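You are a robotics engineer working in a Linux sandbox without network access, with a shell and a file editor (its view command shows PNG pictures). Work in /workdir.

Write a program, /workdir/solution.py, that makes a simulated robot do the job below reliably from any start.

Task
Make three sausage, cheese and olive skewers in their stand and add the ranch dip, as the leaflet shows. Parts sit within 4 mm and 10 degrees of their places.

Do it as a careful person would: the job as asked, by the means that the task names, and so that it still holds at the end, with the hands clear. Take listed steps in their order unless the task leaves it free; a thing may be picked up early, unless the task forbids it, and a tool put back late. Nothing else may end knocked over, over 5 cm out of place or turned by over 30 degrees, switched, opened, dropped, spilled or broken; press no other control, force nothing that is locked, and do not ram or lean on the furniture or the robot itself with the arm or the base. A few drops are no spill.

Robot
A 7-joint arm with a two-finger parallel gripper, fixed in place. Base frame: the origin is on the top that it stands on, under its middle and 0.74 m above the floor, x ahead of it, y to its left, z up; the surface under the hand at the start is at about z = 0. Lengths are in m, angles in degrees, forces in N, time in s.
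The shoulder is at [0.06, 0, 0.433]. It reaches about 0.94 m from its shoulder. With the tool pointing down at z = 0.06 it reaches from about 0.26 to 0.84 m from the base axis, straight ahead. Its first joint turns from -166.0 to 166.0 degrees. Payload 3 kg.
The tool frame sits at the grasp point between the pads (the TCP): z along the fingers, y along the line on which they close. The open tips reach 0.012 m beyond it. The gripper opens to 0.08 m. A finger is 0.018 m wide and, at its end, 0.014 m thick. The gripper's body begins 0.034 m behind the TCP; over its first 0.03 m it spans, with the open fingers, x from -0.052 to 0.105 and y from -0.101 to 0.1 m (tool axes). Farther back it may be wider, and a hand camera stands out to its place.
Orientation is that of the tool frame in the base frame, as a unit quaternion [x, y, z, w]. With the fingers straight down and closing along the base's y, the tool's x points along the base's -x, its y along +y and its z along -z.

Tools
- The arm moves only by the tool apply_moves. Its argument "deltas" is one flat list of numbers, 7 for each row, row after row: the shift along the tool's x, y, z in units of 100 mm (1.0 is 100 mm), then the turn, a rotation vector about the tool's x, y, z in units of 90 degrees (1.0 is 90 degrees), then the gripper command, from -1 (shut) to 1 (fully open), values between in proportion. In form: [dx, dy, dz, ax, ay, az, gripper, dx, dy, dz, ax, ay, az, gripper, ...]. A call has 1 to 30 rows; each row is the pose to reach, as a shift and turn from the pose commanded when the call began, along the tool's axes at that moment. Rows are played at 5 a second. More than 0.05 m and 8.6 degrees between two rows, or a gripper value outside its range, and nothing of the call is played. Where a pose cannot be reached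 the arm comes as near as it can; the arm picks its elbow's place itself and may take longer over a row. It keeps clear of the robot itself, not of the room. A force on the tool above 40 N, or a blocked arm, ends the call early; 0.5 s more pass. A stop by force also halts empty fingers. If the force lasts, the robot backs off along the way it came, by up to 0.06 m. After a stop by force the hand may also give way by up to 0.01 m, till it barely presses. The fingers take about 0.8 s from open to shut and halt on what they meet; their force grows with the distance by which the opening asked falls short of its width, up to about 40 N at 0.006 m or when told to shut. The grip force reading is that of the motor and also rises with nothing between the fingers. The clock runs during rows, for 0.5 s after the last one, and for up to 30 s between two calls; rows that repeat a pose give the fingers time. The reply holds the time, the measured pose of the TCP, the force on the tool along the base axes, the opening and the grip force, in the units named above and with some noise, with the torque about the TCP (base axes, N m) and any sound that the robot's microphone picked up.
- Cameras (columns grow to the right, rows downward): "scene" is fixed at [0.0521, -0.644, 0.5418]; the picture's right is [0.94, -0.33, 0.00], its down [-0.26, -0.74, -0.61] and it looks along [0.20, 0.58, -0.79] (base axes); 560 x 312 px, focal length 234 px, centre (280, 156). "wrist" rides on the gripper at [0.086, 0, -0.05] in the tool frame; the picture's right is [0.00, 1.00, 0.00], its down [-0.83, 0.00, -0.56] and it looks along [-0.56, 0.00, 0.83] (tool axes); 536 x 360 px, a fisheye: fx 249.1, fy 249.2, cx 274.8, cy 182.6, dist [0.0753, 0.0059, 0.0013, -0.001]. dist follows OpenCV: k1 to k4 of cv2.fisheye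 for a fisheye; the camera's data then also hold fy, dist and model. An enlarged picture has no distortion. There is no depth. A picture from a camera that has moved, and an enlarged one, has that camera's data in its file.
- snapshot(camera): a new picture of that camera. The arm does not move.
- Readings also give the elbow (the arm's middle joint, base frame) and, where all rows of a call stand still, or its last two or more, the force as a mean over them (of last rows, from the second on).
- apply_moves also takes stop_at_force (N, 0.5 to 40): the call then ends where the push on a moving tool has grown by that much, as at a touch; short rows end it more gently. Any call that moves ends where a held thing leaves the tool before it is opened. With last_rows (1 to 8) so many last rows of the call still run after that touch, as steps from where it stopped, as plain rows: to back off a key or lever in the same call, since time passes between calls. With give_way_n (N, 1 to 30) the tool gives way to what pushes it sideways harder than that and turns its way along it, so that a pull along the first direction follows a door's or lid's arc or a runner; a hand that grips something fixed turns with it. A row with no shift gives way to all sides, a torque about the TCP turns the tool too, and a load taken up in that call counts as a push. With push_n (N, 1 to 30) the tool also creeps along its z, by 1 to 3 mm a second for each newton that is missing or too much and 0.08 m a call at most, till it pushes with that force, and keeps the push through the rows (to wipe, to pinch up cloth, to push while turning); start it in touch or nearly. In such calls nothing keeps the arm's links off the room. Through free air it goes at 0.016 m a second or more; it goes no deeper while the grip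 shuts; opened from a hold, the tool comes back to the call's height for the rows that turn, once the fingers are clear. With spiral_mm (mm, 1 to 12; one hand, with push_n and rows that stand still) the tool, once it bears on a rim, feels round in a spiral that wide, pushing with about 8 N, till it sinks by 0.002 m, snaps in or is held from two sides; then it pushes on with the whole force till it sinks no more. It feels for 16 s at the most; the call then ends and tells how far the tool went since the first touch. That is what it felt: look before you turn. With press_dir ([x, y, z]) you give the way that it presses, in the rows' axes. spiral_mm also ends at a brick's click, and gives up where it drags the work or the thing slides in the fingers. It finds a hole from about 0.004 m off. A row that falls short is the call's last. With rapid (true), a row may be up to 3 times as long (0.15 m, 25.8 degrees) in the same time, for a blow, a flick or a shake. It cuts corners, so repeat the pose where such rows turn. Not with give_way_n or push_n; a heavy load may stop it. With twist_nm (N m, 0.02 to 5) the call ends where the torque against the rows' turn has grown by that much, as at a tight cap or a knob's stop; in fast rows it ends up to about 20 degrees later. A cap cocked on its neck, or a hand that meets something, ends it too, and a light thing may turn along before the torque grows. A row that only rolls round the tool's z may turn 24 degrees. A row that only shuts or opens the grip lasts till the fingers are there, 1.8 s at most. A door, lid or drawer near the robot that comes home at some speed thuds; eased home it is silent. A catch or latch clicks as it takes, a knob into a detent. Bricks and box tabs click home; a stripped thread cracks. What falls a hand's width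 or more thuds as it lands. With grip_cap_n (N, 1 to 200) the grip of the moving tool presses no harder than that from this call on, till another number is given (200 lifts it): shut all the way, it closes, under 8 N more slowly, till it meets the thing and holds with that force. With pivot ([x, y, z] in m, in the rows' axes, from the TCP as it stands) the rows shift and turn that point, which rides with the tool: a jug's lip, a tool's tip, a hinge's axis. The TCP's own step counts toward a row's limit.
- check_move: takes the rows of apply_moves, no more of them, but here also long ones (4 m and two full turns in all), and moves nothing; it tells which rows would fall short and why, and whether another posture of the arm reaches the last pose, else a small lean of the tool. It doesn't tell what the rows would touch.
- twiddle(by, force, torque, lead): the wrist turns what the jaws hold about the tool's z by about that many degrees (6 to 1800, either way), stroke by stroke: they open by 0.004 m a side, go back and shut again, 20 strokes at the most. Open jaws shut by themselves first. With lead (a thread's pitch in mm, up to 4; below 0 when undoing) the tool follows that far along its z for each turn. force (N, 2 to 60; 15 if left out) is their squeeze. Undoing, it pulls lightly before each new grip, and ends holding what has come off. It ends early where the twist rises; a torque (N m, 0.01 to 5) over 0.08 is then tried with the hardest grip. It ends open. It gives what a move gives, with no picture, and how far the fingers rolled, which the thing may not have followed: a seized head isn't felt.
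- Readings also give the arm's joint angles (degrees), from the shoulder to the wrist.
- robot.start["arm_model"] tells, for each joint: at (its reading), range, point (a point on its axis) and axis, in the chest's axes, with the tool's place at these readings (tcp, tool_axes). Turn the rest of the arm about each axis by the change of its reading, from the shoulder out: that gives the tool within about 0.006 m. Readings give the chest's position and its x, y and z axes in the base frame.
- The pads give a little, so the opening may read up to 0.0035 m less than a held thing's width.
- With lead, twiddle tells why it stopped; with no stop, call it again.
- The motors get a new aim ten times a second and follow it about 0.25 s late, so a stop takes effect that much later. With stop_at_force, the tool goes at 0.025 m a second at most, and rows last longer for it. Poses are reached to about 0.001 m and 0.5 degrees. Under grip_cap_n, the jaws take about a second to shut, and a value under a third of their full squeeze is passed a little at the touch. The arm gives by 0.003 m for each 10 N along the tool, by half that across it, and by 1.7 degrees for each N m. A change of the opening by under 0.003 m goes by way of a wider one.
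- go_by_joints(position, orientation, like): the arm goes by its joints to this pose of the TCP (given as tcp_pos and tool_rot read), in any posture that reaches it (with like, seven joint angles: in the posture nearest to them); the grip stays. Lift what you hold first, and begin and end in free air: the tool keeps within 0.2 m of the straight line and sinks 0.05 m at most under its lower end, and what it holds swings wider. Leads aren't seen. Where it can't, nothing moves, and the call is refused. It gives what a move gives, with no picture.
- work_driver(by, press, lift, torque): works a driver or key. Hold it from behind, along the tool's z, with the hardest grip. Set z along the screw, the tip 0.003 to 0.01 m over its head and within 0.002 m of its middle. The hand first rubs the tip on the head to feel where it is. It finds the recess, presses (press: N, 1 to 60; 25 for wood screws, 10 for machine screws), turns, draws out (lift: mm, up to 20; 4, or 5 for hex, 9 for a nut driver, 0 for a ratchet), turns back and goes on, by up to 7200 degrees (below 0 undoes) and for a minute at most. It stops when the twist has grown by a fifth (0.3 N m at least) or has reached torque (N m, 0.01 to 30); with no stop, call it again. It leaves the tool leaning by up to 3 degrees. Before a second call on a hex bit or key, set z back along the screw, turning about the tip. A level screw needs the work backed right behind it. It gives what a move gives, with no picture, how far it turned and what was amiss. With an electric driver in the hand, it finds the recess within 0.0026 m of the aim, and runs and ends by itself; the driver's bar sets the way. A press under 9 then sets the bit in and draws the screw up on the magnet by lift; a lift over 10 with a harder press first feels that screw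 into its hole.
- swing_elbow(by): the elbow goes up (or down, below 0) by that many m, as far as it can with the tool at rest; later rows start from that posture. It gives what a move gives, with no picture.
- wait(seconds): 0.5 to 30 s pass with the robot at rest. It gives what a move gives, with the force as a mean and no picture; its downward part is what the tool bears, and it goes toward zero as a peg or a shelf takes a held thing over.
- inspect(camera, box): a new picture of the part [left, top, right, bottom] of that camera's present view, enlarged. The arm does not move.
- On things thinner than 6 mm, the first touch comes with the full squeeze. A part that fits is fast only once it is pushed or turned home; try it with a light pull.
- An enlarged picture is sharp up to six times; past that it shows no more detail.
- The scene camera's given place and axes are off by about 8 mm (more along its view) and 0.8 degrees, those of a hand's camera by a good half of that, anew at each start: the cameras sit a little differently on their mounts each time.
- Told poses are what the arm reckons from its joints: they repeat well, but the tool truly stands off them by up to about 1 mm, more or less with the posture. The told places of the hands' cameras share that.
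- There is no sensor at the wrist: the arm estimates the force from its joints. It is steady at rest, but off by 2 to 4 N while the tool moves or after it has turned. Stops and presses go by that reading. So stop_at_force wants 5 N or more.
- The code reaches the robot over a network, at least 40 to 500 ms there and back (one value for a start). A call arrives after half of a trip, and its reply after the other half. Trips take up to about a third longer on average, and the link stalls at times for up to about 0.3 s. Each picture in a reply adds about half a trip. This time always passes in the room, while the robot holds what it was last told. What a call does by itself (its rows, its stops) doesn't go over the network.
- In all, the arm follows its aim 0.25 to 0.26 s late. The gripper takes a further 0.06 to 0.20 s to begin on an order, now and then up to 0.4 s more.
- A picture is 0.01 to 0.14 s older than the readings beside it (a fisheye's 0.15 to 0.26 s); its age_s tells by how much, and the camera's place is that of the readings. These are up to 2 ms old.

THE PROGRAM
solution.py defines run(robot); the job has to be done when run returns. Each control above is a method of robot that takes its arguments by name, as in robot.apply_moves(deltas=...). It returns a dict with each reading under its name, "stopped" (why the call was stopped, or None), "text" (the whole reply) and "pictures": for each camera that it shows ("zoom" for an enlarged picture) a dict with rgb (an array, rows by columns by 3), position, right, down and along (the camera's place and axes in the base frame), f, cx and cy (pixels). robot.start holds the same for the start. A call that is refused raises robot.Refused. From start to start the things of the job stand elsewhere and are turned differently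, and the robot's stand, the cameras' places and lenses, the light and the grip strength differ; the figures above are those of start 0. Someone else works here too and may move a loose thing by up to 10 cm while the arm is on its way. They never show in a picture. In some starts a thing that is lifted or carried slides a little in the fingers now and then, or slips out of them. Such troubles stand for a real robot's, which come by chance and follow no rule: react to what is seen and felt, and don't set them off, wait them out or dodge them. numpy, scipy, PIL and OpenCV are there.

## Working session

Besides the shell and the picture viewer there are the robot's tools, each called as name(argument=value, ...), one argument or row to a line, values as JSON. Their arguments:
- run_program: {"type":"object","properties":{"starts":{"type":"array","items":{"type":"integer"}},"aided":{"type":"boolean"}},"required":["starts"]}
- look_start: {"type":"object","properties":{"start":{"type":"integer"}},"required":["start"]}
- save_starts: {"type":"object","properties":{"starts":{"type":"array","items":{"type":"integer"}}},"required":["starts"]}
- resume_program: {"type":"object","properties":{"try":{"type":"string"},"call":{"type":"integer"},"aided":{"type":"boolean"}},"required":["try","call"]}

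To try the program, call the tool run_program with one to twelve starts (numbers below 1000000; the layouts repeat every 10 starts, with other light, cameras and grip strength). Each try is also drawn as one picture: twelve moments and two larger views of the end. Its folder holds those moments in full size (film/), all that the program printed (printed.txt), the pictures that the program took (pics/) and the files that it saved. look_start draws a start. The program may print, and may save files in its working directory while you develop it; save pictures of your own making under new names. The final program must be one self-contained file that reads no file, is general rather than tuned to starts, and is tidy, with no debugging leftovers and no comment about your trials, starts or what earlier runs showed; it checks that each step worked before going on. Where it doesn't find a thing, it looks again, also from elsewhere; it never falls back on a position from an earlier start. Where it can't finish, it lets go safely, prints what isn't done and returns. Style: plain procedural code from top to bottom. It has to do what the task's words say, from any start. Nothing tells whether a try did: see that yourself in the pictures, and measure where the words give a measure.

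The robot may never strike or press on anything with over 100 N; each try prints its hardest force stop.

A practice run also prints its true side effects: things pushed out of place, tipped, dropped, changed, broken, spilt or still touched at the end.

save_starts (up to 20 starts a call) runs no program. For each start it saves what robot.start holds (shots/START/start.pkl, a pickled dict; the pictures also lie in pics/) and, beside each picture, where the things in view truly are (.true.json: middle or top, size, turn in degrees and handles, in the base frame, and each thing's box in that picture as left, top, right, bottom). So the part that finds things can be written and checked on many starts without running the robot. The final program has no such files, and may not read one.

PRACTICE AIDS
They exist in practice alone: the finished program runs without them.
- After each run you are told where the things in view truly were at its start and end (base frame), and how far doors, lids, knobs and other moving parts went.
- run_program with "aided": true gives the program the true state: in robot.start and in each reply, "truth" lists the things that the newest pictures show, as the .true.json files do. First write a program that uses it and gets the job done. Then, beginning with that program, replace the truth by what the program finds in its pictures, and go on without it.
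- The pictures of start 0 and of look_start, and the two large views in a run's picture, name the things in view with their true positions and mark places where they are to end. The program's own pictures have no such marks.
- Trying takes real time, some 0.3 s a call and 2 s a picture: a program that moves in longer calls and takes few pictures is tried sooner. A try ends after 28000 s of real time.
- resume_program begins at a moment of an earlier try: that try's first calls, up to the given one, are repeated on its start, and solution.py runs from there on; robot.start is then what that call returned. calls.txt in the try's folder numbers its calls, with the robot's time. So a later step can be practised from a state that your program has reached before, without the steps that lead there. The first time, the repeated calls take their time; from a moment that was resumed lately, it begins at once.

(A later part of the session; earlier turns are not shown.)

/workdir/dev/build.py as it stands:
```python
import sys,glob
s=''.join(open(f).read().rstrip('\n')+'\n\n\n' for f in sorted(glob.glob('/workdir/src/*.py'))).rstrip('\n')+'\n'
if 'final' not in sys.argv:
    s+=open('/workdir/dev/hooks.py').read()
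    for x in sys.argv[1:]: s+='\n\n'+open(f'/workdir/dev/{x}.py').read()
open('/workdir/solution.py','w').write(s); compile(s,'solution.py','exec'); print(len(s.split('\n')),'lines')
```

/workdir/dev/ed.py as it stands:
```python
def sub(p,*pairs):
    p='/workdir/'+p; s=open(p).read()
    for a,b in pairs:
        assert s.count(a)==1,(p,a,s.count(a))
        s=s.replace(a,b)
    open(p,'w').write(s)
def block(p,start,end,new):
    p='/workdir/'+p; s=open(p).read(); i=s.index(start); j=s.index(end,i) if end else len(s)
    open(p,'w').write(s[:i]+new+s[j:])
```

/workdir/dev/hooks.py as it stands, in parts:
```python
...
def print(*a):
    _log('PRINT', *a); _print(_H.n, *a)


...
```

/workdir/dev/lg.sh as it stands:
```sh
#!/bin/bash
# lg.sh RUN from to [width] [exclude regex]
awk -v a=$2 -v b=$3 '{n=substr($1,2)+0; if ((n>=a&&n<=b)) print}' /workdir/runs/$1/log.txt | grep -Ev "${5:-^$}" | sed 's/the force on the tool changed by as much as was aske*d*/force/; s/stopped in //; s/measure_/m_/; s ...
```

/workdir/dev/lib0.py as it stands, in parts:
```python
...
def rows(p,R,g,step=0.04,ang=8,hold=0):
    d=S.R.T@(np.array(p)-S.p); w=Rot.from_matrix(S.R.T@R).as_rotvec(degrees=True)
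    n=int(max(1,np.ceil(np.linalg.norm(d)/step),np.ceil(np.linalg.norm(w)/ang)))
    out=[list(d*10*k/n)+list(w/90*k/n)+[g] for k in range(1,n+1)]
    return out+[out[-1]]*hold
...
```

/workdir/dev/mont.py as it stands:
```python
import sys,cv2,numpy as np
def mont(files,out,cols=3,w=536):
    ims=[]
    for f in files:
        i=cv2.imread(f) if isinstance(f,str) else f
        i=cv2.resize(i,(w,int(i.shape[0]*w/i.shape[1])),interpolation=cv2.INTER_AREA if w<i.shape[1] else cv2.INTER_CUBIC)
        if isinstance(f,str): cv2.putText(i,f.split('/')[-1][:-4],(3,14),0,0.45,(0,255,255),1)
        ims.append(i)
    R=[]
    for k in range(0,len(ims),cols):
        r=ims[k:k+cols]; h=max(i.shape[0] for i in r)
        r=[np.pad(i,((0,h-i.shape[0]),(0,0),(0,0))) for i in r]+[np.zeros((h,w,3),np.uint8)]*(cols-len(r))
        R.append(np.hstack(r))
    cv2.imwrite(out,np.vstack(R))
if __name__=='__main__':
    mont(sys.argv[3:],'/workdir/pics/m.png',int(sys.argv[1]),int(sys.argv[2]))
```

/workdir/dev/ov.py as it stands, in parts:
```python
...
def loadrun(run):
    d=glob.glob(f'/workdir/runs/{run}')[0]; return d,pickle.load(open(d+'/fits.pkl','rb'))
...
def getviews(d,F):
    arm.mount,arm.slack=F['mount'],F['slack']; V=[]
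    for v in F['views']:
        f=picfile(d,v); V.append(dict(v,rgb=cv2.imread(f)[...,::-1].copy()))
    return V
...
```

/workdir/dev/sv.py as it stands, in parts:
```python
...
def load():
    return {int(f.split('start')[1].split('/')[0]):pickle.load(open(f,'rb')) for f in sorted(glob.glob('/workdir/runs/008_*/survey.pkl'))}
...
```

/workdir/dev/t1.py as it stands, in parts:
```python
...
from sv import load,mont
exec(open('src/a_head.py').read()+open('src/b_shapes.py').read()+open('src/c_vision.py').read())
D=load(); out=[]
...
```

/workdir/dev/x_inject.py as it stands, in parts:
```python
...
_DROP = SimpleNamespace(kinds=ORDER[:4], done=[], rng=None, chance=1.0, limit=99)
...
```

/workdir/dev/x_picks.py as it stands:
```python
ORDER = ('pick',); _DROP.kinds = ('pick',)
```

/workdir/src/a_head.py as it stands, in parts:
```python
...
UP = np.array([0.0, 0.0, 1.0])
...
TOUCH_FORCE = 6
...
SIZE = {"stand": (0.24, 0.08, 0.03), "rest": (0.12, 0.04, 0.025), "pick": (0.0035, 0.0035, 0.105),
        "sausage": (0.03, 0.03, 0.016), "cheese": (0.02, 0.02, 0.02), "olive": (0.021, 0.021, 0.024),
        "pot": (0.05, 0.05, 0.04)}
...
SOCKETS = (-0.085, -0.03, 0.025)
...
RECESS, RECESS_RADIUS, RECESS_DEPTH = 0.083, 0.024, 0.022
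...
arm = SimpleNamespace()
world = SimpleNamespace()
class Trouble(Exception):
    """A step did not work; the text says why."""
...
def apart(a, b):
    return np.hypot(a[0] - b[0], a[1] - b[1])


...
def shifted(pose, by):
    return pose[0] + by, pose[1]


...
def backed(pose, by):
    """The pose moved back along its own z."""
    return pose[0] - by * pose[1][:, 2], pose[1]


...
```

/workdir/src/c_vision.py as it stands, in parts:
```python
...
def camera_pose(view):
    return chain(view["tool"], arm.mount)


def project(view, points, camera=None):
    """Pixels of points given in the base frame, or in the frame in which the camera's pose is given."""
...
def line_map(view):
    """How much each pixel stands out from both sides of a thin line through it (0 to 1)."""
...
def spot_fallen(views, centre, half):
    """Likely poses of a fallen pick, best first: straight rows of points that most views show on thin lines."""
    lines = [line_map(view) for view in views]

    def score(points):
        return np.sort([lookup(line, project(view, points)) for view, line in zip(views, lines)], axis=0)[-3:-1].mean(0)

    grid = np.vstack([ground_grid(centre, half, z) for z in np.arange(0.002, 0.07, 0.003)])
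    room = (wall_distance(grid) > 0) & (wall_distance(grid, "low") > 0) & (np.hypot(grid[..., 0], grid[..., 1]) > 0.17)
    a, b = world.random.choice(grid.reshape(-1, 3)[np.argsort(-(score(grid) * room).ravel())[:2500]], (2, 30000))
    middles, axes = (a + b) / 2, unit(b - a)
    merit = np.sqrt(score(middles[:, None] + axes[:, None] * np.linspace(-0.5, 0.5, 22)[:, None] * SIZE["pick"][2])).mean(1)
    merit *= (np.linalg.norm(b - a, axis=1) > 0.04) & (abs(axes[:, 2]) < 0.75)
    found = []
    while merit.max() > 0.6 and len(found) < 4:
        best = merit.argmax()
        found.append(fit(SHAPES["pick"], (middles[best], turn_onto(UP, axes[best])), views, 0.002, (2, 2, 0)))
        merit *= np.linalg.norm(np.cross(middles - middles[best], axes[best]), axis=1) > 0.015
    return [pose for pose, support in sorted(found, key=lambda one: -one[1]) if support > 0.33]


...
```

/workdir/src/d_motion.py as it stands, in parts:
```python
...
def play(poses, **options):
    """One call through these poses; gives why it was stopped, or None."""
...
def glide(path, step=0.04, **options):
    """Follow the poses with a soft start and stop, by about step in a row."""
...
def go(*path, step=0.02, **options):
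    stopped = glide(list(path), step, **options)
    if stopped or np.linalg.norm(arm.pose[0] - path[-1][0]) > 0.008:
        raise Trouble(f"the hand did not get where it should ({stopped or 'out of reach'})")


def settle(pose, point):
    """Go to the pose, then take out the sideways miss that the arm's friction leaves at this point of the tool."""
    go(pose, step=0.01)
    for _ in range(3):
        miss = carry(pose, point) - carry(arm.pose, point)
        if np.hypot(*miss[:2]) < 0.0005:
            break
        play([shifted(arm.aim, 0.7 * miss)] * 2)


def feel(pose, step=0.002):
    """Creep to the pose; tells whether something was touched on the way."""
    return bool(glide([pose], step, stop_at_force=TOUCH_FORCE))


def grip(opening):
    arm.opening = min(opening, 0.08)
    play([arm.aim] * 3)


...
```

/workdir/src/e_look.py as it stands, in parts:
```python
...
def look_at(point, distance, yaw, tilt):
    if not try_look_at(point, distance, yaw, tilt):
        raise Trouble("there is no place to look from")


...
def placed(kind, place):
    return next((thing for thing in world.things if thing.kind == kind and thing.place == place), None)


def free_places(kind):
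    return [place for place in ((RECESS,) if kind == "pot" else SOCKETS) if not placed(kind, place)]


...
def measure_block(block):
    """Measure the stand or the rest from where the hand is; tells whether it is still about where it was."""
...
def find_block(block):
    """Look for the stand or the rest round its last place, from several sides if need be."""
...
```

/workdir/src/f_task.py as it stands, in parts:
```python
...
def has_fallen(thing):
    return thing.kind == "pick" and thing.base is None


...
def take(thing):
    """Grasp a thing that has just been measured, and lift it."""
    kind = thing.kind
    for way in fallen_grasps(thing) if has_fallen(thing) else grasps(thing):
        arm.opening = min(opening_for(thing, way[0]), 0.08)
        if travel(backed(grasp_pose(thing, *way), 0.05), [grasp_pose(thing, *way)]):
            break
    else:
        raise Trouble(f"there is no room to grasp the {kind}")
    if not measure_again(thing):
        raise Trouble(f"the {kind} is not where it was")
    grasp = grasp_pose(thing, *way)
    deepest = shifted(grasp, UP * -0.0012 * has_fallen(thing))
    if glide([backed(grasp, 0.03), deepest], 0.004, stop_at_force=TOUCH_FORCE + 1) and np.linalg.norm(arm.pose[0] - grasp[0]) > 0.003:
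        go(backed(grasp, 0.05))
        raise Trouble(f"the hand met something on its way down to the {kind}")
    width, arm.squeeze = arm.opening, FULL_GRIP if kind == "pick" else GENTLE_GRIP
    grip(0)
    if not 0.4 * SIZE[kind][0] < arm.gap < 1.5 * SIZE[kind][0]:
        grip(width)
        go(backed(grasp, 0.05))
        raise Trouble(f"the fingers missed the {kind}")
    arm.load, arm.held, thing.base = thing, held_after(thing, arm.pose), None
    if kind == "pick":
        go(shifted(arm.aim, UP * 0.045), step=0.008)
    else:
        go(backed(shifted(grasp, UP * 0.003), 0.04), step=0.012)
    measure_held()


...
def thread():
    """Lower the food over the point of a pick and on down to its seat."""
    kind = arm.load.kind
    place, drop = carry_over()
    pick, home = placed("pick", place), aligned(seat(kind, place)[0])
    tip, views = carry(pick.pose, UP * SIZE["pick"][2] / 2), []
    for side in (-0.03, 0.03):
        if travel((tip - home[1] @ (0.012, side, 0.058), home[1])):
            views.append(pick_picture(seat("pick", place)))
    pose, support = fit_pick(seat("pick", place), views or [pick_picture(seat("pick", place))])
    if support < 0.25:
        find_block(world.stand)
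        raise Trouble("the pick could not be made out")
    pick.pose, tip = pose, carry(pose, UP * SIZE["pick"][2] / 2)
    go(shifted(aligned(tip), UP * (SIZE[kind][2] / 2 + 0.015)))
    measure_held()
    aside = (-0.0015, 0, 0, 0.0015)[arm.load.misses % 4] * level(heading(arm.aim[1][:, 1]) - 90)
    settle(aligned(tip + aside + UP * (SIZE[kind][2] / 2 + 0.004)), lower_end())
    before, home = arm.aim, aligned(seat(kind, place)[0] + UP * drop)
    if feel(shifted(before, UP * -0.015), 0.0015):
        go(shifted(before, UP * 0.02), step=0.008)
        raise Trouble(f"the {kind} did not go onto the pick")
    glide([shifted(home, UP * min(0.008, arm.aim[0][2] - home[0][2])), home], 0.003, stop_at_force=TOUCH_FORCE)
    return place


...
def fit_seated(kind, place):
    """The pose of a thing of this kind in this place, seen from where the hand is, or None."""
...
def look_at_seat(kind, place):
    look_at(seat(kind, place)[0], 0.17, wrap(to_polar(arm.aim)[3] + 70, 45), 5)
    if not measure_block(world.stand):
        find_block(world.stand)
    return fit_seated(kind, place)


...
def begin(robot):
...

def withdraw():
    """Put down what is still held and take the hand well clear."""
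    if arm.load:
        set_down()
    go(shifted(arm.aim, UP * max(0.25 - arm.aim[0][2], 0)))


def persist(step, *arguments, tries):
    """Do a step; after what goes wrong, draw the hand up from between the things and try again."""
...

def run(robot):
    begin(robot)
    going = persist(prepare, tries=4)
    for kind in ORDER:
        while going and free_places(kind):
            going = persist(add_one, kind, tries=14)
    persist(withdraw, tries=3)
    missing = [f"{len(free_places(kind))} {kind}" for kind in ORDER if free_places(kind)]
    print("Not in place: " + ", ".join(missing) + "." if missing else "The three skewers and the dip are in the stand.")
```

```bash
cd /workdir && X='m_block|m_opening|settle|check:|spot_fallen|BY JOINTS|m_again'; dev/lg.sh 018_start4 66 82 165 "$X"; echo; dev/lg.sh 018_start4 305 362 165 "$X"; echo; dev/lg.sh 018_start4 560 625 165 "$X"; echo; dev/lg.sh 018_start9 50 420 165 "$X"
```

```text
74 FALLEN (array([ 0.2401, -0.2583, 0.0018]), 90) fit#34 s=0.35 t 89.8 err [ 0.5 -1.3 -1.4] tilt 90 | fit#35 s=0.47 t 90.6 err [ 1.1 -1.3 -1.6] true yaw -126.0 tilt 
74 FALLEN GRASPS [ 0.24 -0.258 0.002] axis [-0.81 0.59 -0. ] 6 [[323.978, 0.0, -0.06], [323.978, 12.0, -0.06]]
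77 fit#43 m_again pick s=0.43 at [ 0.2405 -0.2578 0.0018] d=0.7 t 90.0 err [ 1.5 -0.8 -0.2] tilt 90
79 stop: row 1: the force on the tool passed its limit at 40 N (the [0.2643, -0.2752, 0.0127] F [-0.9, -0.6, 1.0] gap 0.0112
81 PRINT Trouble: the fingers missed the pick.

305 fit#246 m_block stand s=0.59 at [ 0.3373 -0.3358 0.015 ] d=0.2 t 0.0 err [-0.7 -0.8 0. ] tilt 0
305 OVER [-0.03 0. ] [-47.884, 0.415, 0.147, 85.464, -37.006, -0.161] [-100.3, 25.6, 41.4, 145.8, 46.4, 28.1, -142.5]
306 fit#247 m_opening socket s=0.75 at [ 0.3413 -0.3062 0.03 ] d=0.2 t 0.0 
308 HELD [ 0.0522 -0.001 0.0747] fit#259 s=0.41 t 0.4 err [-1.1 -1.2 -0.9] tilt 1
314 stop: row 6: force [0.3384, -0.3071, 0.1203] F [0.8, 1.0, -1.1] gap 0.0023
317 HELD [ 0.0523 -0.0009 0.0744] fit#262 s=0.44 t 0.6 err [-1. -0.6 -0.7] tilt 1
321 stop: row 6: force [0.3378, -0.3083, 0.1203] F [-2.1, -0.3, 0.8] gap 0.0023
324 HELD [ 0.0523 -0.0009 0.0742] fit#265 s=0.41 t 0.3 err [-0.6 -0.9 -1.4] tilt 1
325 stop: row 5: force [0.3373, -0.3079, 0.1367] F [0.6, 0.6, 3.5] gap 0.0023
328 HELD [ 0.0621 -0.0009 0.0869] fit#267 s=0.01 t 0.2 err [ -0.7 -0.7 -17.1] tilt 0
332 stop: row 17: force [0.3388, -0.3082, 0.1204] F [-0.8, 1.0, -0.1] gap 0.0023
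333 LET GO pick [ 0.3424 -0.3064 0.0662] tcp z 0.1203
335 fit#269 fit_pick tip s=0.14 at [ 0.3411 -0.307 0.0605] d=0.0 t 1.3 err [ -7.9 -56. -0.5] tilt 0
338 fit#270 m_block stand s=0.60 at [ 0.3382 -0.3359 0.015 ] d=1.0 t 0.0 err [ 0.2 -0.9 0. ] tilt 0
339 fit#272 fit_pick tip s=0.19 at [ 0.3477 -0.3025 0.06 ] d=0.0 t 8.4 err [ -1.3 -51.5 -1. ] tilt 0
339 PRINT Trouble: the pick is not in its place.
343 fit#273 m_block stand s=0.57 at [ 0.3386 -0.3356 0.015 ] d=0.5 t 0.0 err [ 0.6 -0.6 0. ] tilt 0
344 fit#275 fit_pick tip s=0.03 at [ 0.3443 -0.307 0.0604] d=0.0 t 2.8 err [ -4.7 -56. -0.6] tilt 0
357 SPOT FALLEN [[0.371, -0.257, 0.03], [0.364, -0.267, 0.043], [0.374, -0.254, 0.016], [0.371, -0.255, 0.044]]

560 fit#447 m_again pick s=0.44 at [ 0.2726 -0.4335 0.0264] d=0.4 t 62.0 err [-0.4 -0.5 0.4] tilt 62
565 HELD [ 0.0449 -0.0009 0.0681] fit#459 s=0.51 t 62.9 err [-1.3 -0.5 -0.1] tilt 65
565 TOOK pick [-62.023, 0.494, 0.088, 54.282, 24.78, -0.056] [-27.9, 41.4, -27.5, 122.9, 1.1, 37.3, -45.3] 0.0022
568 fit#460 m_block stand s=0.52 at [ 0.3378 -0.3365 0.015 ] d=0.8 t 0.0 err [-1.2 -1.5 0. ] tilt 0
568 OVER [0.025 0. ] [-53.491, 0.453, 0.135, 90.499, -38.038, 0.067] [-93.8, 29.5, 30.0, 136.6, 42.7, 34.5, -142.1]
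569 fit#461 m_opening socket s=0.76 at [ 0.3344 -0.3612 0.03 ] d=0.1 t 0.0 
571 HELD [ 0.0447 -0.0007 0.0687] fit#473 s=0.44 t 0.0 err [-1.5 -1.7 -1.9] tilt 2
574 stop: row 6: force [0.3285, -0.3648, 0.1103] F [-0.4, -1.8, 0.5] gap 0.0022
577 HELD [ 0.0451 -0.0006 0.0678] fit#476 s=0.42 t 1.1 err [-0.3 -1.3 -1.2] tilt 3
581 stop: row 7: force [0.3272, -0.365, 0.1101] F [-0.3, 0.0, 0.4] gap 0.0022
584 HELD [ 0.0455 -0.0007 0.0667] fit#479 s=0.42 t 1.4 err [-1. -1.2 -1.3] tilt 2
585 stop: row 7: force [0.3273, -0.3657, 0.1224] F [0.5, -0.9, 4.9] gap 0.0022
588 HELD [ 0.0401 -0.0008 0.0838] fit#482 s=0.28 t 9.2 err [ 4.3 2.6 -11.4] tilt 1
593 stop: row 14: force [0.3288, -0.3661, 0.1104] F [1.4, 0.3, 2.3] gap 0.0022
594 LET GO pick [ 0.3356 -0.3614 0.0704] tcp z 0.1104
596 fit#484 fit_pick tip s=0.28 at [ 0.3329 -0.3665 0.0603] d=0.2 t 6.2 err [-40.1 -27.5 28.3] tilt 90
599 fit#485 m_block stand s=0.56 at [ 0.339 -0.3364 0.015 ] d=1.2 t 0.0 err [-0. -1.4 0. ] tilt 0
600 fit#487 fit_pick tip s=0.05 at [ 0.336 -0.3613 0.0605] d=0.0 t 0.4 err [-37. -22.3 28.5] tilt 90
600 PRINT Trouble: the pick is not in its place.
605 fit#488 m_block stand s=0.52 at [ 0.3394 -0.3361 0.015 ] d=0.5 t 0.0 err [ 0.4 -1.1 0. ] tilt 0
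606 fit#490 fit_pick tip s=0.05 at [ 0.3366 -0.3599 0.0605] d=0.0 t 1.4 err [-36.4 -20.9 28.5] tilt 90
619 SPOT FALLEN [[0.373, -0.339, 0.031], [0.376, -0.343, 0.015], [0.372, -0.337, 0.043]]

52 INJECTED DROP pick [ 0.117 -0.401 0.141]
53 PRINT Trouble: the pick left the fingers.
66 SPOT FALLEN [[0.013, -0.344, 0.026], [0.136, -0.382, 0.019]]
75 FALLEN None fit#34 s=0.12 t 89.3 err [-148.5 -25.5 -32.7] tilt 2 | fit#40 s=0.12 t 89.5 err [-140.7 24.2 23.3] true yaw 111.0 tilt 90
85 FALLEN None fit#47 s=0.09 t 45.5 err [-14.9 -2.8 23.2] tilt 90 | fit#58 s=0.08 t 134.5 err [-15.3 -2.8 23.4] true yaw 111.0 tilt 90
98 SPOT FALLEN []
113 SPOT FALLEN [[0.275, -0.048, 0.049], [0.13, -0.28, 0.031], [0.239, -0.05, 0.052], [0.133, -0.339, 0.037]]
122 FALLEN None fit#73 s=0.03 t 83.6 err [113. 222.5 -10.9] tilt 2 | fit#77 s=0.03 t 96.3 err [131.1 221.5 -8.7] true yaw -75.0 tilt 2
131 FALLEN None fit#90 s=0.05 t 40.1 err [-26.1 -21.4 -46.8] tilt 2 | fit#91 s=0.05 t 139.8 err [-24.7 -20.5 -45. ] true yaw -75.0 tilt 2
139 FALLEN None fit#100 s=0.04 t 106.0 err [ 72.8 222.6 -12.4] tilt 2 | fit#108 s=0.06 t 74.0 err [116.6 213.8 0.4] true yaw -75.0 tilt 2
147 FALLEN None fit#122 s=0.09 t 138.7 err [-18.4 -28.7 -17.8] tilt 2 | fit#129 s=0.08 t 41.5 err [-19.2 -29.6 -18.6] true yaw -75.0 tilt 2
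159 SPOT FALLEN [[0.111, -0.362, 0.038]]
170 FALLEN None fit#139 s=0.06 t 41.7 err [-47.3 16.3 39.7] tilt 90 | fit#146 s=0.07 t 138.8 err [-41.7 12.2 32.3] true yaw 111.0 tilt 90
183 SPOT FALLEN [[0.044, -0.409, 0.027]]
193 FALLEN None fit#161 s=0.19 t 89.9 err [-100.6 -54.8 26.8] tilt 90 | fit#162 s=0.15 t 90.4 err [-100.6 -55.2 26.8] true yaw 111.0 tilt 90
206 SPOT FALLEN []
219 SPOT FALLEN [[0.384, -0.682, 0.047]]
229 FALLEN None fit#179 s=0.07 t 137.4 err [ 214. -287.4 70. ] tilt 90 | fit#181 s=0.05 t 43.2 err [ 222.1 -300.3 55. ] true yaw 111.0 tilt 90
229 PRINT Trouble: the fallen pick was not found.
242 SPOT FALLEN [[0.009, -0.337, 0.026], [0.147, -0.377, 0.019]]
252 FALLEN None fit#196 s=0.12 t 89.3 err [-144.2 30.9 23.5] tilt 90 | fit#205 s=0.11 t 89.7 err [-140.6 -58.4 -32.5] true yaw -75.0 tilt 2
261 FALLEN None fit#210 s=0.07 t 42.8 err [-2.6 2.5 25.1] tilt 90 | fit#223 s=0.08 t 137.0 err [ 4.3 5.3 32.7] true yaw 111.0 tilt 90
274 SPOT FALLEN []
289 SPOT FALLEN [[0.245, -0.057, 0.061], [0.263, -0.047, 0.048], [0.136, -0.275, 0.041]]
297 FALLEN None fit#231 s=0.08 t 80.7 err [111.2 207.4 4.6] tilt 2 | fit#239 s=0.04 t 99.2 err [100.3 208.4 3.2] true yaw -75.0 tilt 2
305 FALLEN None fit#251 s=0.03 t 85.6 err [111.6 222.1 -11.3] tilt 2 | fit#256 s=0.03 t 94.3 err [111.5 221.6 -11.3] true yaw -75.0 tilt 2
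314 FALLEN None fit#264 s=0.04 t 139.9 err [-14.2 -12.7 -28.7] tilt 2 | fit#277 s=0.05 t 40.1 err [-13.8 -12.5 -28. ] true yaw -75.0 tilt 2
328 SPOT FALLEN [[0.119, -0.368, 0.027]]
338 FALLEN None fit#283 s=0.07 t 43.9 err [-43.8 14.4 36.5] tilt 90 | fit#294 s=0.07 t 135.9 err [-43.9 14.2 36.9] true yaw 111.0 tilt 90
351 SPOT FALLEN [[0.049, -0.414, 0.026]]
360 FALLEN None fit#300 s=0.14 t 84.8 err [-97.7 -53.9 21.5] tilt 90 | fit#314 s=0.14 t 94.5 err [-97.7 -54. 21.4] true yaw 111.0 tilt 90
372 SPOT FALLEN []
385 SPOT FALLEN [[0.39, -0.686, 0.04]]
394 FALLEN None fit#323 s=0.05 t 41.9 err [ 239.4 -319.2 26.7] tilt 90 | fit#332 s=0.07 t 138.4 err [ 221.7 -292.7 62. ] true yaw 111.0 tilt 90
394 PRINT Trouble: the fallen pick was not found.
397 fit#333 m_block rest s=0.66 at [ 0.1547 -0.3075 0.0125] d=0.4 t 0.0 err [-0.3 0.5 -0.5] tilt 0
398 fit#335 fit_pick tip s=0.71 at [ 0.1529 -0.3079 0.0575] d=0.0 t 2.0 err [-1.1 0.1 -0.5] tilt 2
398 GRASPS pick [ 0.153 -0.308 0.057] 40 [[284.882, 10.0, 0.0], [284.882, 0.0, 0.0]]
401 fit#337 fit_pick tip s=0.68 at [ 0.1529 -0.308 0.0575] d=0.0 t 2.0 err [-1.1 -0. -0.5] tilt 2
401 fit#338 m_again tip s=0.66 at [ 0.1529 -0.308 0.0575] d=0.0 t 2.0 err [-1.1 0. -0.5] tilt 2
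406 HELD [-0.0139 0.0001 0.0855] fit#345 s=0.59 t 0.4 err [-0.2 -0.1 -1.7] tilt 0
406 TOOK pick [-72.994, 0.322, 0.136, -2.24, 9.984, -0.015] [-62.1, 11.7, -8.8, 161.6, 8.8, 17.0, -4.2] 0.0028
409 fit#346 m_block stand s=0.64 at [-0.0101 -0.3892 0.015 ] d=0.3 t 0.0 err [-1.1 -0.2 0. ] tilt 0
409 OVER [-0.085 0. ] [-93.619, 0.466, 0.141, 46.763, 9.66, 0.067] [-74.6, 23.8, -16.2, 137.9, -0.1, 26.3, -43.1]
410 fit#347 m_opening socket s=0.78 at [ 0.0299 -0.4641 0.03 ] d=0.4 t 0.0 
412 HELD [-0.0142 0. 0.0857] fit#354 s=0.63 t 0.3 err [-0.6 -0.3 -2.1] tilt 0
418 stop: row 22: force [0.0303, -0.4643, 0.0937] F [-1.0, 1.7, 3.6] gap 0.0028
419 LET GO pick [ 0.0302 -0.4644 0.0593] tcp z 0.0936
```

```bash
cd /workdir && cat > dev/t15.py <<'E'
import sys; sys.path.insert(0,'/workdir/dev')
from ov import *
d,P=loadrun(sys.argv[1]); out=[]
F=[F for F in P['fits'] if F['caller']=='spot_fallen' and F['views'][-1]['call']==int(sys.argv[2])][0]
V=getviews(d,F)
T=min([t for v in V for t in v['truth'] if t['name']=='steel pick' and t['tilt']>30],key=lambda t:apart(t['centre'],F['pose'][0])); print(T)
for v in V:
    c=project(v,np.array(T['centre'])); crop=lambda im: cv2.resize(cv2.getRectSubPix(np.ascontiguousarray(im),(150,150),tuple(map(float,c))),(390,390),interpolation=cv2.INTER_CUBIC)
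    out.append(crop(v['rgb'][...,::-1]))
for v in V:
    c=project(v,np.array(T['centre'])); out.append(crop(np.dstack([(line_map(v).clip(0,1)*255).astype(np.uint8)]*3)))
mont(out,'/workdir/pics/m.png',4,390)
E
python3 dev/t15.py 018_start9 66
```

```text
{'name': 'steel pick', 'centre': [0.156, -0.376, 0.002], 'size': [0.004, 0.003, 0.105], 'yaw': 111.0, 'tilt': 90, 'foot_top_z': [0.0, 0.004]}
```

View /workdir/pics/m.png

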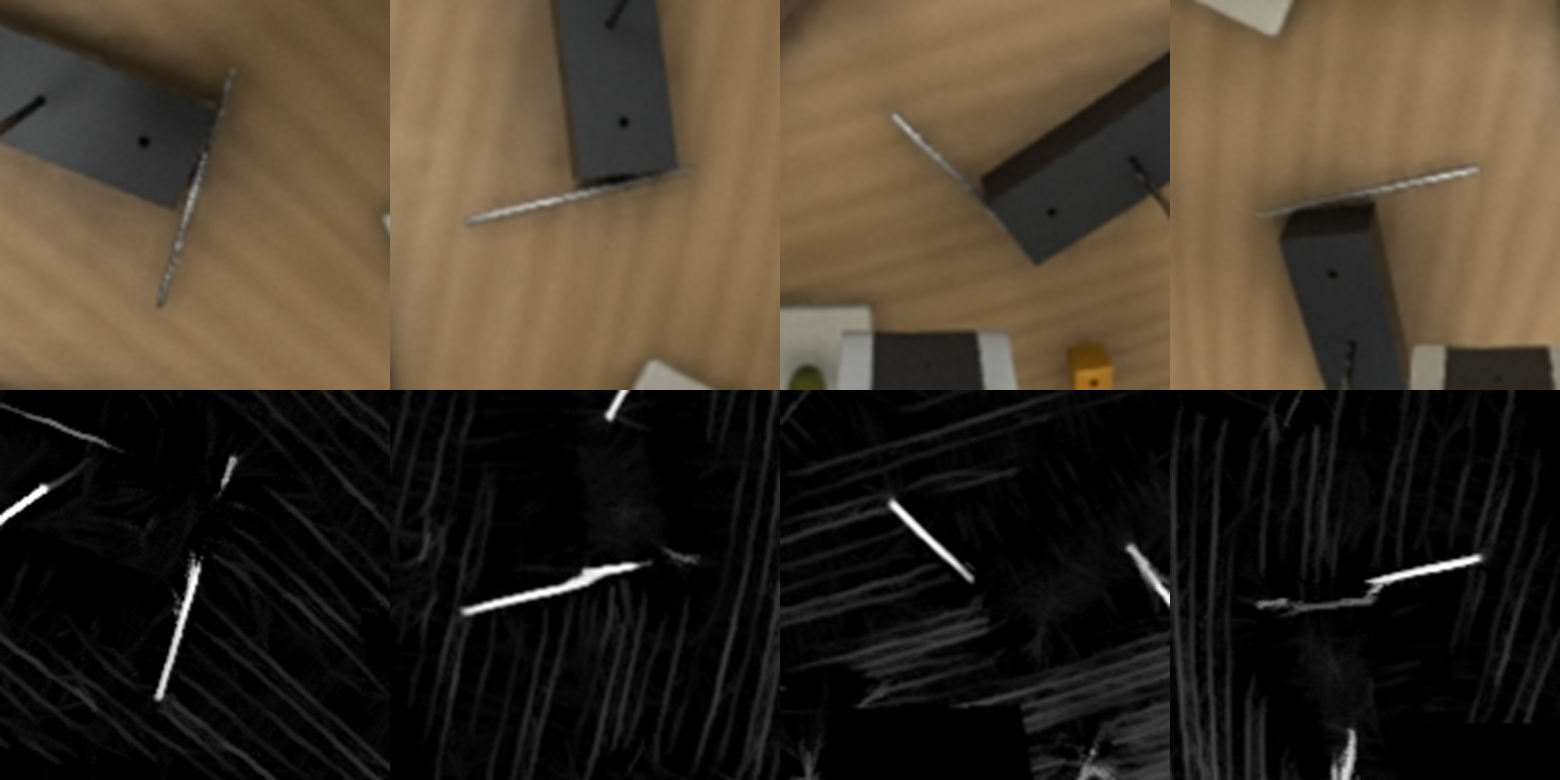

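```bash
cd /workdir && python3 - <<'E'
import sys; sys.path.insert(0,'dev')
from ed import *
sub('src/c_vision.py',
('''    merit = np.sqrt(score(middles[:, None] + axes[:, None] * np.linspace(-0.5, 0.5, 22)[:, None] * SIZE["pick"][2])).mean(1)
    merit *= (np.linalg.norm(b - a, axis=1) > 0.04) & (abs(axes[:, 2]) < 0.75)
''','''    rows = middles[:, None] + axes[:, None] * np.linspace(-0.5, 0.5, 22)[:, None] * SIZE["pick"][2]
    merit = np.average(np.sort(np.sqrt(score(rows))), 1, np.linspace(1, 4, 22)) * (1 - 0.5 * axes[:, 2] ** 2)
    merit *= (np.linalg.norm(b - a, axis=1) > 0.03) & (rows[..., 2].min(1) > -0.01) & (rows[..., 2].min(1) < SIZE["stand"][2] + 0.005)
'''),
('while merit.max() > 0.6 and len(found) < 4:','while merit.max() > 0.62 and len(found) < 5:'),
('if support > 0.33]','if support > 0.33][:3]'))
sub('src/d_motion.py',
('''    """Creep to the pose; tells whether something was touched on the way."""
    return bool(glide([pose], step, stop_at_force=TOUCH_FORCE))
''','''    """Creep to the pose; tells whether something is in the way, which it is where the hand is stopped twice at one place."""
    last = None
    for _ in range(5):
        if not glide([pose], step, stop_at_force=TOUCH_FORCE):
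            return False
        if last is not None and np.linalg.norm(arm.pose[0] - last) < 0.001:
            break
        last, step = arm.pose[0], min(step, 0.0015)
    return True
'''),
('''    play([arm.aim] * 3)
''','''    for _ in range(3):
        if not play([arm.aim] * 3):
            return
'''))
sub('src/f_task.py',
('''    deepest = shifted(grasp, UP * -0.0012 * has_fallen(thing))
    if glide([backed(grasp, 0.03), deepest], 0.004, stop_at_force=TOUCH_FORCE + 1) and np.linalg.norm(arm.pose[0] - grasp[0]) > 0.003:
        go(backed(grasp, 0.05))
        raise Trouble(f"the hand met something on its way down to the {kind}")
''','''    go(backed(grasp, 0.04), step=0.006)
    feel(shifted(grasp, UP * 0.003 * has_fallen(thing)), 0.004)
    if has_fallen(thing):
        feel(shifted(grasp, UP * -0.0008), 0.0005)
    if np.linalg.norm(arm.pose[0] - grasp[0]) > 0.004:
        go(backed(grasp, 0.05))
        raise Trouble(f"the hand met something on its way down to the {kind}")
'''),
('''    glide([shifted(home, UP * min(0.008, arm.aim[0][2] - home[0][2])), home], 0.003, stop_at_force=TOUCH_FORCE)
''','''    if not feel(shifted(home, UP * min(0.008, arm.aim[0][2] - home[0][2])), 0.003):
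        feel(home)
'''))
E
cat > dev/t16.py <<'E'
import sys,time; sys.path.insert(0,'/workdir/dev')
from ov import *
for run in sys.argv[1:]:
    d,P=loadrun(run); world.maps={k:v.astype(float) for k,v in P['maps'].items()}; seen=set()
    for F in P['fits']:
        if F['caller']=='spot_fallen' and F['views'][-1]['call'] not in seen:
            seen.add(F['views'][-1]['call']); V=getviews(d,F)
            cams=[camera_pose(v) for v in V]; centre=np.mean([c[0]-c[1][:,2]*c[0][2]/c[1][2,2] for c in cams],0)
            T=[t for v in V for t in v['truth'] if t['name']=='steel pick' and t['tilt']>30 and apart(t['centre'],centre)<0.17]
            found=spot_fallen(V,centre,0.17)
            print(run[4:],F['views'][-1]['call'],'true',len({tuple(t['centre']) for t in T}),[round(min([np.linalg.norm(np.cross(p[0]-t['centre'],p[1][:,2])) for t in T] or [9])*1000) for p in found])
E
python3 dev/t16.py 018_start9 018_start4 2>&1 | tail -40
```

```text
start9 66 true 1 [114, 8]
start9 113 true 0 [9000, 9000]
start9 159 true 0 []
start9 183 true 0 [9000]
start9 219 true 0 []
start9 242 true 1 [3, 114]
start9 289 true 0 [9000]
start9 328 true 0 []
start9 351 true 0 [9000]
start9 385 true 0 []
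start9 450 true 2 [2, 12]
start9 486 true 2 [5, 113, 9]
start9 570 true 1 [1, 17, 113]
start9 605 true 1 [1, 8, 101]
start9 639 true 1 [0]
start9 677 true 1 [1, 14, 12]
start4 65 true 1 [2]
start4 94 true 1 [1]
start4 129 true 1 [2, 13]
start4 166 true 1 [2]
start4 248 true 1 [2, 11, 6]
start4 284 true 1 [2, 12]
start4 357 true 1 [2, 7, 15]
start4 392 true 1 [2, 22]
start4 509 true 1 [2, 16, 12]
start4 548 true 1 [2, 23]
start4 619 true 1 [1, 14, 5]
start4 656 true 1 [1, 19, 15]
```

```bash
cd /workdir && python3 - <<'E'
import sys; sys.path.insert(0,'dev')
from ed import *
sub('src/f_task.py',
('''def withdraw():''','''def review():
    """Look over the finished stand; an olive or the pot that is not there counts as loose again."""
    look_at(world.stand.pose[0] + UP * 0.04, 0.26, None, 10)
    if not measure_block(world.stand):
        find_block(world.stand)
    for thing in [placed("olive", place) for place in SOCKETS] + [placed("pot", RECESS)]:
        if thing and not (fit_seated(thing.kind, thing.place) or look_at_seat(thing.kind, thing.place)):
            thing.place, thing.base, thing.failures = None, None, -1


def withdraw():'''))
block('src/f_task.py','def run(robot)',None,'''def still_to_do():
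    return [kind for kind in ORDER for _ in free_places(kind)]


def run(robot):
    begin(robot)
    going = persist(prepare, tries=4)
    for _ in range(len(still_to_do()) + 4):
        if going and still_to_do():
            going = persist(add_one, still_to_do()[0], tries=14)
            if not still_to_do():
                persist(review, tries=2)
    persist(withdraw, tries=3)
    print(f"Not in place: {', '.join(still_to_do())}." if still_to_do() else "The three skewers and the dip are in the stand.")
''')
open('dev/x_picks.py','w').write("ORDER = ('pick',); _DROP.kinds = ('pick',)\nreview = lambda: None\n")
E
python3 dev/build.py
```

```text
1820 lines
```

run_program(
  starts=[30,31,35,36,39],
  aided=true,
)

```text
start 30: the program ran to its end; ended at 833 s after 445 calls; force stops 0; side effects: none; picture: runs/019_start30/film.png
truly, at the start (base frame, m): skewer stand middle [0.335, -0.388, 0.015], turned -177.0 degrees; sausage slice middle [0.065, -0.387, 0.008], turned 5.0 degrees; cheese cube middle [0.41, -0.269, 0.01], turned -85.0 degrees; green olive middle [0.335, -0.586, 0.012], turned 163.0 degrees; steel pick middle [0.155, -0.249, 0.058], turned -82.0 degrees; sausage slice middle [0.373, -0.107, 0.015], turned 78.0 degrees; cheese cube middle [0.106, -0.452, 0.01], turned 40.0 degrees; green olive middle [0.135, -0.175, 0.012], turned -4.0 degrees; steel pick middle [0.16, -0.289, 0.058], turned -82.0 degrees; sausage slice middle [0.436, -0.144, 0.008], turned -41.0 degrees; cheese cube middle [0.281, -0.194, 0.01], turned -26.0 degrees; green olive middle [0.286, -0.277, 0.012], turned 100.0 degrees; ranch pot middle [0.18, -0.564, 0.02], turned 29.0 degrees; pick rest middle [0.162, -0.289, 0.013], turned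 -82.0 degrees; narrow tasting plate middle [0.34, -0.512, 0.004], turned -90.0 degrees; skewer leaflet middle [0.576, -0.305, 0.133], turned -92.0 degrees
truly, at the end (base frame, m): skewer stand middle [0.336, -0.388, 0.015], turned -177.0 degrees; sausage slice middle [0.42, -0.384, 0.038], turned 7.0 degrees; cheese cube middle [0.42, -0.385, 0.056], turned 1.0 degrees; green olive middle [0.365, -0.387, 0.078], turned -158.0 degrees; sausage slice middle [0.31, -0.389, 0.038], turned -49.0 degrees; cheese cube middle [0.365, -0.387, 0.056], turned 93.0 degrees; green olive middle [0.31, -0.388, 0.078], turned -106.0 degrees; steel pick middle [0.365, -0.387, 0.061], turned 2.0 degrees; sausage slice middle [0.365, -0.387, 0.038], turned -24.0 degrees; cheese cube middle [0.309, -0.39, 0.056], turned -91.0 degrees; green olive middle [0.421, -0.385, 0.078], turned 176.0 degrees; steel pick middle [0.42, -0.384, 0.061], turned 2.0 degrees; ranch pot middle [0.252, -0.392, 0.028], turned 46.0 degrees; narrow tasting plate middle [0.34, -0.512, 0.004], turned -90.0 degrees; pick rest middle [0.162, -0.288, 0.013], turned -82.0 degrees; skewer leaflet middle [0.576, -0.305, 0.133], turned -92.0 degrees
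251 Trouble: the cheese is not where it was.
445 The three skewers and the dip are in the stand.

start 31: the program ran to its end; ended at 770 s after 438 calls; force stops 0; side effects: none; picture: runs/019_start31/film.png
truly, at the start (base frame, m): skewer stand middle [0.456, 0.004, 0.015], turned -45.0 degrees; sausage slice middle [0.221, 0.049, 0.015], turned -38.0 degrees; cheese cube middle [0.368, -0.004, 0.01], turned -29.0 degrees; green olive middle [0.492, -0.262, 0.012], turned -114.0 degrees; steel pick middle [0.282, -0.09, 0.058], turned -57.0 degrees; sausage slice middle [0.472, 0.131, 0.008], turned -59.0 degrees; cheese cube middle [0.381, 0.231, 0.01], turned 73.0 degrees; green olive middle [0.386, -0.091, 0.012], turned -8.0 degrees; steel pick middle [0.304, -0.123, 0.058], turned -57.0 degrees; sausage slice middle [0.423, 0.174, 0.008], turned 90.0 degrees; cheese cube middle [0.582, 0.053, 0.01], turned 145.0 degrees; green olive middle [0.594, -0.015, 0.012], turned 21.0 degrees; steel pick middle [0.326, -0.157, 0.058], turned -57.0 degrees; ranch pot middle [0.432, -0.212, 0.02], turned -149.0 degrees; narrow tasting plate middle [0.602, -0.122, 0.004], turned -45.0 degrees; pick rest middle [0.306, -0.122, 0.013], turned -57.0 degrees
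truly, at the end (base frame, m): skewer stand middle [0.457, 0.005, 0.015], turned -46.0 degrees; sausage slice middle [0.475, -0.014, 0.038], turned -54.0 degrees; cheese cube middle [0.396, 0.066, 0.056], turned -46.0 degrees; green olive middle [0.474, -0.013, 0.078], turned -130.0 degrees; steel pick middle [0.475, -0.013, 0.061], turned -47.0 degrees; sausage slice middle [0.397, 0.066, 0.038], turned 15.0 degrees; cheese cube middle [0.436, 0.028, 0.056], turned -134.0 degrees; green olive middle [0.396, 0.066, 0.078], turned 35.0 degrees; steel pick middle [0.435, 0.028, 0.061], turned -28.0 degrees; sausage slice middle [0.436, 0.027, 0.038], turned 44.0 degrees; cheese cube middle [0.474, -0.013, 0.056], turned -136.0 degrees; green olive middle [0.436, 0.027, 0.078], turned 81.0 degrees; steel pick middle [0.397, 0.066, 0.061], turned 45.0 degrees; ranch pot middle [0.514, -0.055, 0.028], turned -151.0 degrees; pick rest middle [0.306, -0.122, 0.013], turned -57.0 degrees; long tasting plate middle [0.268, 0.115, 0.004], turned -51.0 degrees
438 The three skewers and the dip are in the stand.

start 35: the program ran to its end; ended at 776 s after 442 calls; force stops 0; side effects: none; picture: runs/019_start35/film.png
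truly, at the start (base frame, m): skewer stand middle [0.329, -0.29, 0.015], turned -87.0 degrees; sausage slice middle [0.348, -0.06, 0.015], turned 122.0 degrees; cheese cube middle [0.351, -0.131, 0.01], turned 158.0 degrees; green olive middle [0.432, -0.539, 0.012], turned -58.0 degrees; steel pick middle [0.195, -0.233, 0.058], turned -96.0 degrees; sausage slice middle [0.441, -0.195, 0.008], turned 36.0 degrees; cheese cube middle [0.232, -0.378, 0.01], turned 178.0 degrees; green olive middle [0.128, -0.184, 0.012], turned 83.0 degrees; steel pick middle [0.19, -0.273, 0.058], turned -96.0 degrees; sausage slice middle [0.465, -0.008, 0.008], turned 156.0 degrees; cheese cube middle [0.445, -0.12, 0.01], turned 157.0 degrees; green olive middle [0.085, -0.285, 0.012], turned 123.0 degrees; steel pick middle [0.186, -0.313, 0.058], turned -96.0 degrees; ranch pot middle [0.434, -0.38, 0.02], turned -118.0 degrees; skewer leaflet middle [0.584, -0.27, 0.133], turned -90.0 degrees; narrow tasting plate middle [0.34, -0.462, 0.004], turned -90.0 degrees
truly, at the end (base frame, m): skewer stand middle [0.328, -0.29, 0.015], turned -87.0 degrees; sausage slice middle [0.327, -0.259, 0.038], turned 5.0 degrees; cheese cube middle [0.326, -0.259, 0.056], turned -177.0 degrees; green olive middle [0.326, -0.26, 0.078], turned -11.0 degrees; sausage slice middle [0.323, -0.205, 0.038], turned 9.0 degrees; cheese cube middle [0.323, -0.206, 0.056], turned 3.0 degrees; green olive middle [0.329, -0.315, 0.078], turned 102.0 degrees; steel pick middle [0.326, -0.259, 0.061], turned -56.0 degrees; sausage slice middle [0.329, -0.315, 0.038], turned 145.0 degrees; cheese cube middle [0.329, -0.316, 0.056], turned -85.0 degrees; green olive middle [0.325, -0.205, 0.078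], turned -82.0 degrees; steel pick middle [0.324, -0.205, 0.061], turned -12.0 degrees; ranch pot middle [0.333, -0.372, 0.028], turned -69.0 degrees; pick rest middle [0.192, -0.273, 0.013], turned -96.0 degrees; narrow tasting plate middle [0.34, -0.462, 0.004], turned -90.0 degrees; skewer leaflet middle [0.584, -0.27, 0.133], turned -90.0 degrees
311 Trouble: the olive is not where it was.
442 The three skewers and the dip are in the stand.

start 36: the program ran to its end; ended at 17 s after 20 calls; force stops 0; side effects: none; picture: runs/019_start36/film.png
truly, at the start (base frame, m): skewer stand middle [0.237, 0.26, 0.015], turned -178.0 degrees; sausage slice middle [0.047, 0.26, 0.015], turned 66.0 degrees; cheese cube middle [0.233, 0.029, 0.01], turned 1.0 degrees; green olive middle [0.505, 0.371, 0.012], turned -116.0 degrees; steel pick middle [0.249, 0.156, 0.058], turned 8.0 degrees; sausage slice middle [0.304, 0.438, 0.008], turned -40.0 degrees; cheese cube middle [0.224, 0.366, 0.01], turned -78.0 degrees; green olive middle [0.286, 0.376, 0.012], turned 171.0 degrees; steel pick middle [0.289, 0.161, 0.058], turned 8.0 degrees; sausage slice middle [0.161, 0.391, 0.008], turned 20.0 degrees; cheese cube middle [-0.043, 0.434, 0.01], turned 5.0 degrees; green olive middle [0.503, 0.269, 0.012], turned 106.0 degrees; steel pick middle [0.328, 0.167, 0.058], turned 8.0 degrees; ranch pot middle [0.316, 0.039, 0.02], turned -69.0 degrees; skewer leaflet middle [0.22, 0.584, 0.133], turned 0.0 degrees; narrow tasting plate middle [0.412, 0.34, 0.004], turned 0.0 degrees
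truly, at the end (base frame, m): skewer stand middle [0.237, 0.26, 0.015], turned -178.0 degrees; sausage slice middle [0.047, 0.26, 0.015], turned 66.0 degrees; cheese cube middle [0.233, 0.029, 0.01], turned 1.0 degrees; green olive middle [0.505, 0.371, 0.012], turned -116.0 degrees; steel pick middle [0.249, 0.156, 0.058], turned 8.0 degrees; sausage slice middle [0.304, 0.438, 0.008], turned -40.0 degrees; cheese cube middle [0.224, 0.366, 0.01], turned -78.0 degrees; green olive middle [0.286, 0.376, 0.012], turned 171.0 degrees; steel pick middle [0.289, 0.161, 0.058], turned 8.0 degrees; sausage slice middle [0.161, 0.391, 0.008], turned 20.0 degrees; cheese cube middle [-0.043, 0.434, 0.01], turned 5.0 degrees; green olive middle [0.503, 0.269, 0.012], turned 106.0 degrees; steel pick middle [0.328, 0.167, 0.058], turned 8.0 degrees; ranch pot middle [0.316, 0.039, 0.02], turned -69.0 degrees; lifting knob middle [-0.125, 0.335, 0.023], turned 180.0 degrees; brass thumb screw middle [-0.125, 0.395, 0.024], turned 180.0 degrees
3 Trouble: the hand did not get where it should (out of reach).
5 Trouble: the hand did not get where it should (out of reach).
12 Trouble: the hand did not get where it should (out of reach).
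19 Trouble: the hand did not get where it should (out of reach).
20 Not in place: pick, pick, pick, sausage, sausage, sausage, cheese, cheese, cheese, olive, olive, olive, pot.

start 39: the program ran to its end; ended at 750 s after 445 calls; force stops 0; side effects: none; picture: runs/019_start39/film.png
truly, at the start (base frame, m): skewer stand middle [-0.009, -0.389, 0.015], turned 118.0 degrees; sausage slice middle [0.345, -0.109, 0.015], turned 134.0 degrees; cheese cube middle [0.279, -0.352, 0.01], turned -13.0 degrees; green olive middle [0.357, -0.378, 0.012], turned -88.0 degrees; sausage slice middle [0.381, -0.279, 0.008], turned -156.0 degrees; cheese cube middle [0.302, -0.411, 0.01], turned -10.0 degrees; green olive middle [0.226, -0.49, 0.019], turned -2.0 degrees; sausage slice middle [0.433, -0.169, 0.008], turned 28.0 degrees; cheese cube middle [0.446, -0.311, 0.01], turned -21.0 degrees; green olive middle [0.285, -0.549, 0.019], turned -134.0 degrees; ranch pot middle [0.387, -0.668, 0.02], turned -176.0 degrees; skewer leaflet middle [0.584, -0.32, 0.133], turned -90.0 degrees; brass thumb screw middle [0.395, 0.025, 0.024], turned 90.0 degrees; long tasting plate middle [0.283, -0.135, 0.004], turned -93.0 degrees; lifting knob middle [0.335, 0.025, 0.023], turned 90.0 degrees; lever pad middle [0.275, 0.025, 0.015], turned 90.0 degrees
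truly, at the end (base frame, m): skewer stand middle [-0.01, -0.388, 0.015], turned 118.0 degrees; sausage slice middle [0.003, -0.414, 0.038], turned -35.0 degrees; cheese cube middle [0.029, -0.463, 0.056], turned -153.0 degrees; green olive middle [-0.023, -0.366, 0.078], turned -150.0 degrees; steel pick middle [-0.023, -0.366, 0.061], turned -62.0 degrees; sausage slice middle [0.029, -0.463, 0.038], turned 93.0 degrees; cheese cube middle [0.004, -0.416, 0.056], turned -153.0 degrees; green olive middle [0.029, -0.464, 0.078], turned 25.0 degrees; steel pick middle [0.004, -0.415, 0.061], turned -62.0 degrees; sausage slice middle [-0.023, -0.366, 0.038], turned -39.0 degrees; cheese cube middle [-0.023, -0.367, 0.056], turned 28.0 degrees; green olive middle [0.004, -0.414, 0.078], turned 166.0 degrees; steel pick middle [0.029, -0.463, 0.061], turned -46.0 degrees; ranch pot middle [-0.05, -0.314, 0.028], turned -164.0 degrees; pick rest middle [0.155, -0.307, 0.013], turned -74.0 degrees; narrow tasting plate middle [0.279, -0.51, 0.004], turned -110.0 degrees
187 Trouble: the sausage is not where it was.
445 The three skewers and the dip are in the stand.
```

```bash
cd /workdir; cp -r src dev/src_019; cat runs/019_start36/log.txt | cut -c1-220; head -12 runs/019_start36/calls.txt | cut -c1-200; ls runs/019_start36 runs/019_start36/pics | head -30; python3 - <<'E'
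import pickle,glob
for s in range(10):
    try: d=pickle.load(open(f'/workdir/shots/{s}/start.pkl','rb')); print(s,d['tcp_pos'],d['tool_rot'],d['joint angles'])
    except Exception as e: print(s,e)
E
```

```text
[3 6s] PRINT Trouble: the hand did not get where it should (out of reach).
[4 8s]   BY JOINTS [117.  -4.  -0. 136.   3.  70.   6.] [112.5, -4.1, 4.0, 136.1, 3.4, 70.2, 6.0] [-0.128  0.357  0.334]
[5 10s] PRINT Trouble: the hand did not get where it should (out of reach).
[6 10s] REFUSED go_by_joints it found no way there; nothing moved
[7 10s] REFUSED go_by_joints it found no way there; nothing moved
[8 10s] REFUSED go_by_joints it found no way there; nothing moved
[9 10s] REFUSED go_by_joints it found no way there; nothing moved
[10 10s] REFUSED go_by_joints it found no way there; nothing moved
[11 10s] REFUSED go_by_joints it found no way there; nothing moved
[12 13s] PRINT Trouble: the hand did not get where it should (out of reach).
[13 13s] REFUSED go_by_joints it found no way there; nothing moved
[14 13s] REFUSED go_by_joints it found no way there; nothing moved
[15 13s] REFUSED go_by_joints it found no way there; nothing moved
[16 13s] REFUSED go_by_joints it found no way there; nothing moved
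[17 13s] REFUSED go_by_joints it found no way there; nothing moved
[18 13s] REFUSED go_by_joints it found no way there; nothing moved
[19 15s] PRINT Trouble: the hand did not get where it should (out of reach).
[20 17s] PRINT Not in place: pick, pick, pick, sausage, sausage, sausage, cheese, cheese, cheese, olive, olive, olive, pot.
[20 17s] cpu 0 joints [156.3, -4.9, -36.7, 136.2, -0.7, 71.1, 6.2]
1 1.2 s wait
2 1.5 s snapshot
3 6.0 s apply_moves
4 7.5 s go_by_joints
5 9.9 s apply_moves
6 12.6 s apply_moves
7 15.2 s apply_moves
8 16.8 s apply_moves
runs/019_start36:
calls.txt
film
film.png
fits.pkl
log.txt
pics
printed.txt
solution.py

runs/019_start36/pics:
000_scene.json
000_scene.png
000_wrist.json
000_wrist.png
002_wrist.json
002_wrist.png
0 [0.3218, -0.3631, 0.2902] [-0.001, 1.0, 0.0, 0.0] [-53.3, -3.7, -0.9, 146.5, -0.1, 37.1, -54.2]
1 [0.4405, 0.1783, 0.3161] [0.0, 1.0, 0.0, 0.0] [23.2, -11.5, 1.9, 150.5, 0.6, 40.9, 24.7]
2 [0.3451, -0.341, 0.2975] [0.0, 1.0, 0.0, 0.0] [-48.7, -5.1, -1.5, 146.9, -0.2, 38.3, -50.0]
3 [0.4612, 0.0427, 0.2889] [-0.001, 1.0, 0.0, 0.001] [3.8, -10.5, 2.3, 154.7, 0.6, 35.8, 5.5]
4 [0.3581, -0.3533, 0.3054] [0.0, 1.0, 0.0, 0.0] [-49.7, -3.3, -0.2, 143.3, 0.0, 40.0, -49.9]
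5 [0.1637, -0.3807, 0.2913] [0.0, 1.0, 0.0, 0.0] [-74.3, -12.3, -0.5, 156.1, -0.1, 36.2, -74.7]
6 [0.321, 0.4027, 0.2652] [0.0, 1.0, 0.0, 0.0] [56.4, 4.4, 0.6, 141.1, -0.1, 34.5, 57.1]
7 [0.4521, -0.0528, 0.3326] [-0.001, 1.0, 0.0, 0.001] [-7.6, -17.8, -0.1, 154.0, 0.0, 43.8, -7.7]
8 [0.0643, -0.3793, 0.3003] [0.0, 1.0, 0.0, 0.0] [-88.7, -16.3, -0.7, 158.4, -0.3, 37.9, -89.1]
9 [0.5058, -0.2403, 0.248] [0.0, 1.0, 0.0, 0.0] [-31.4, 10.2, 2.9, 136.2, -0.9, 33.6, -27.7]
```

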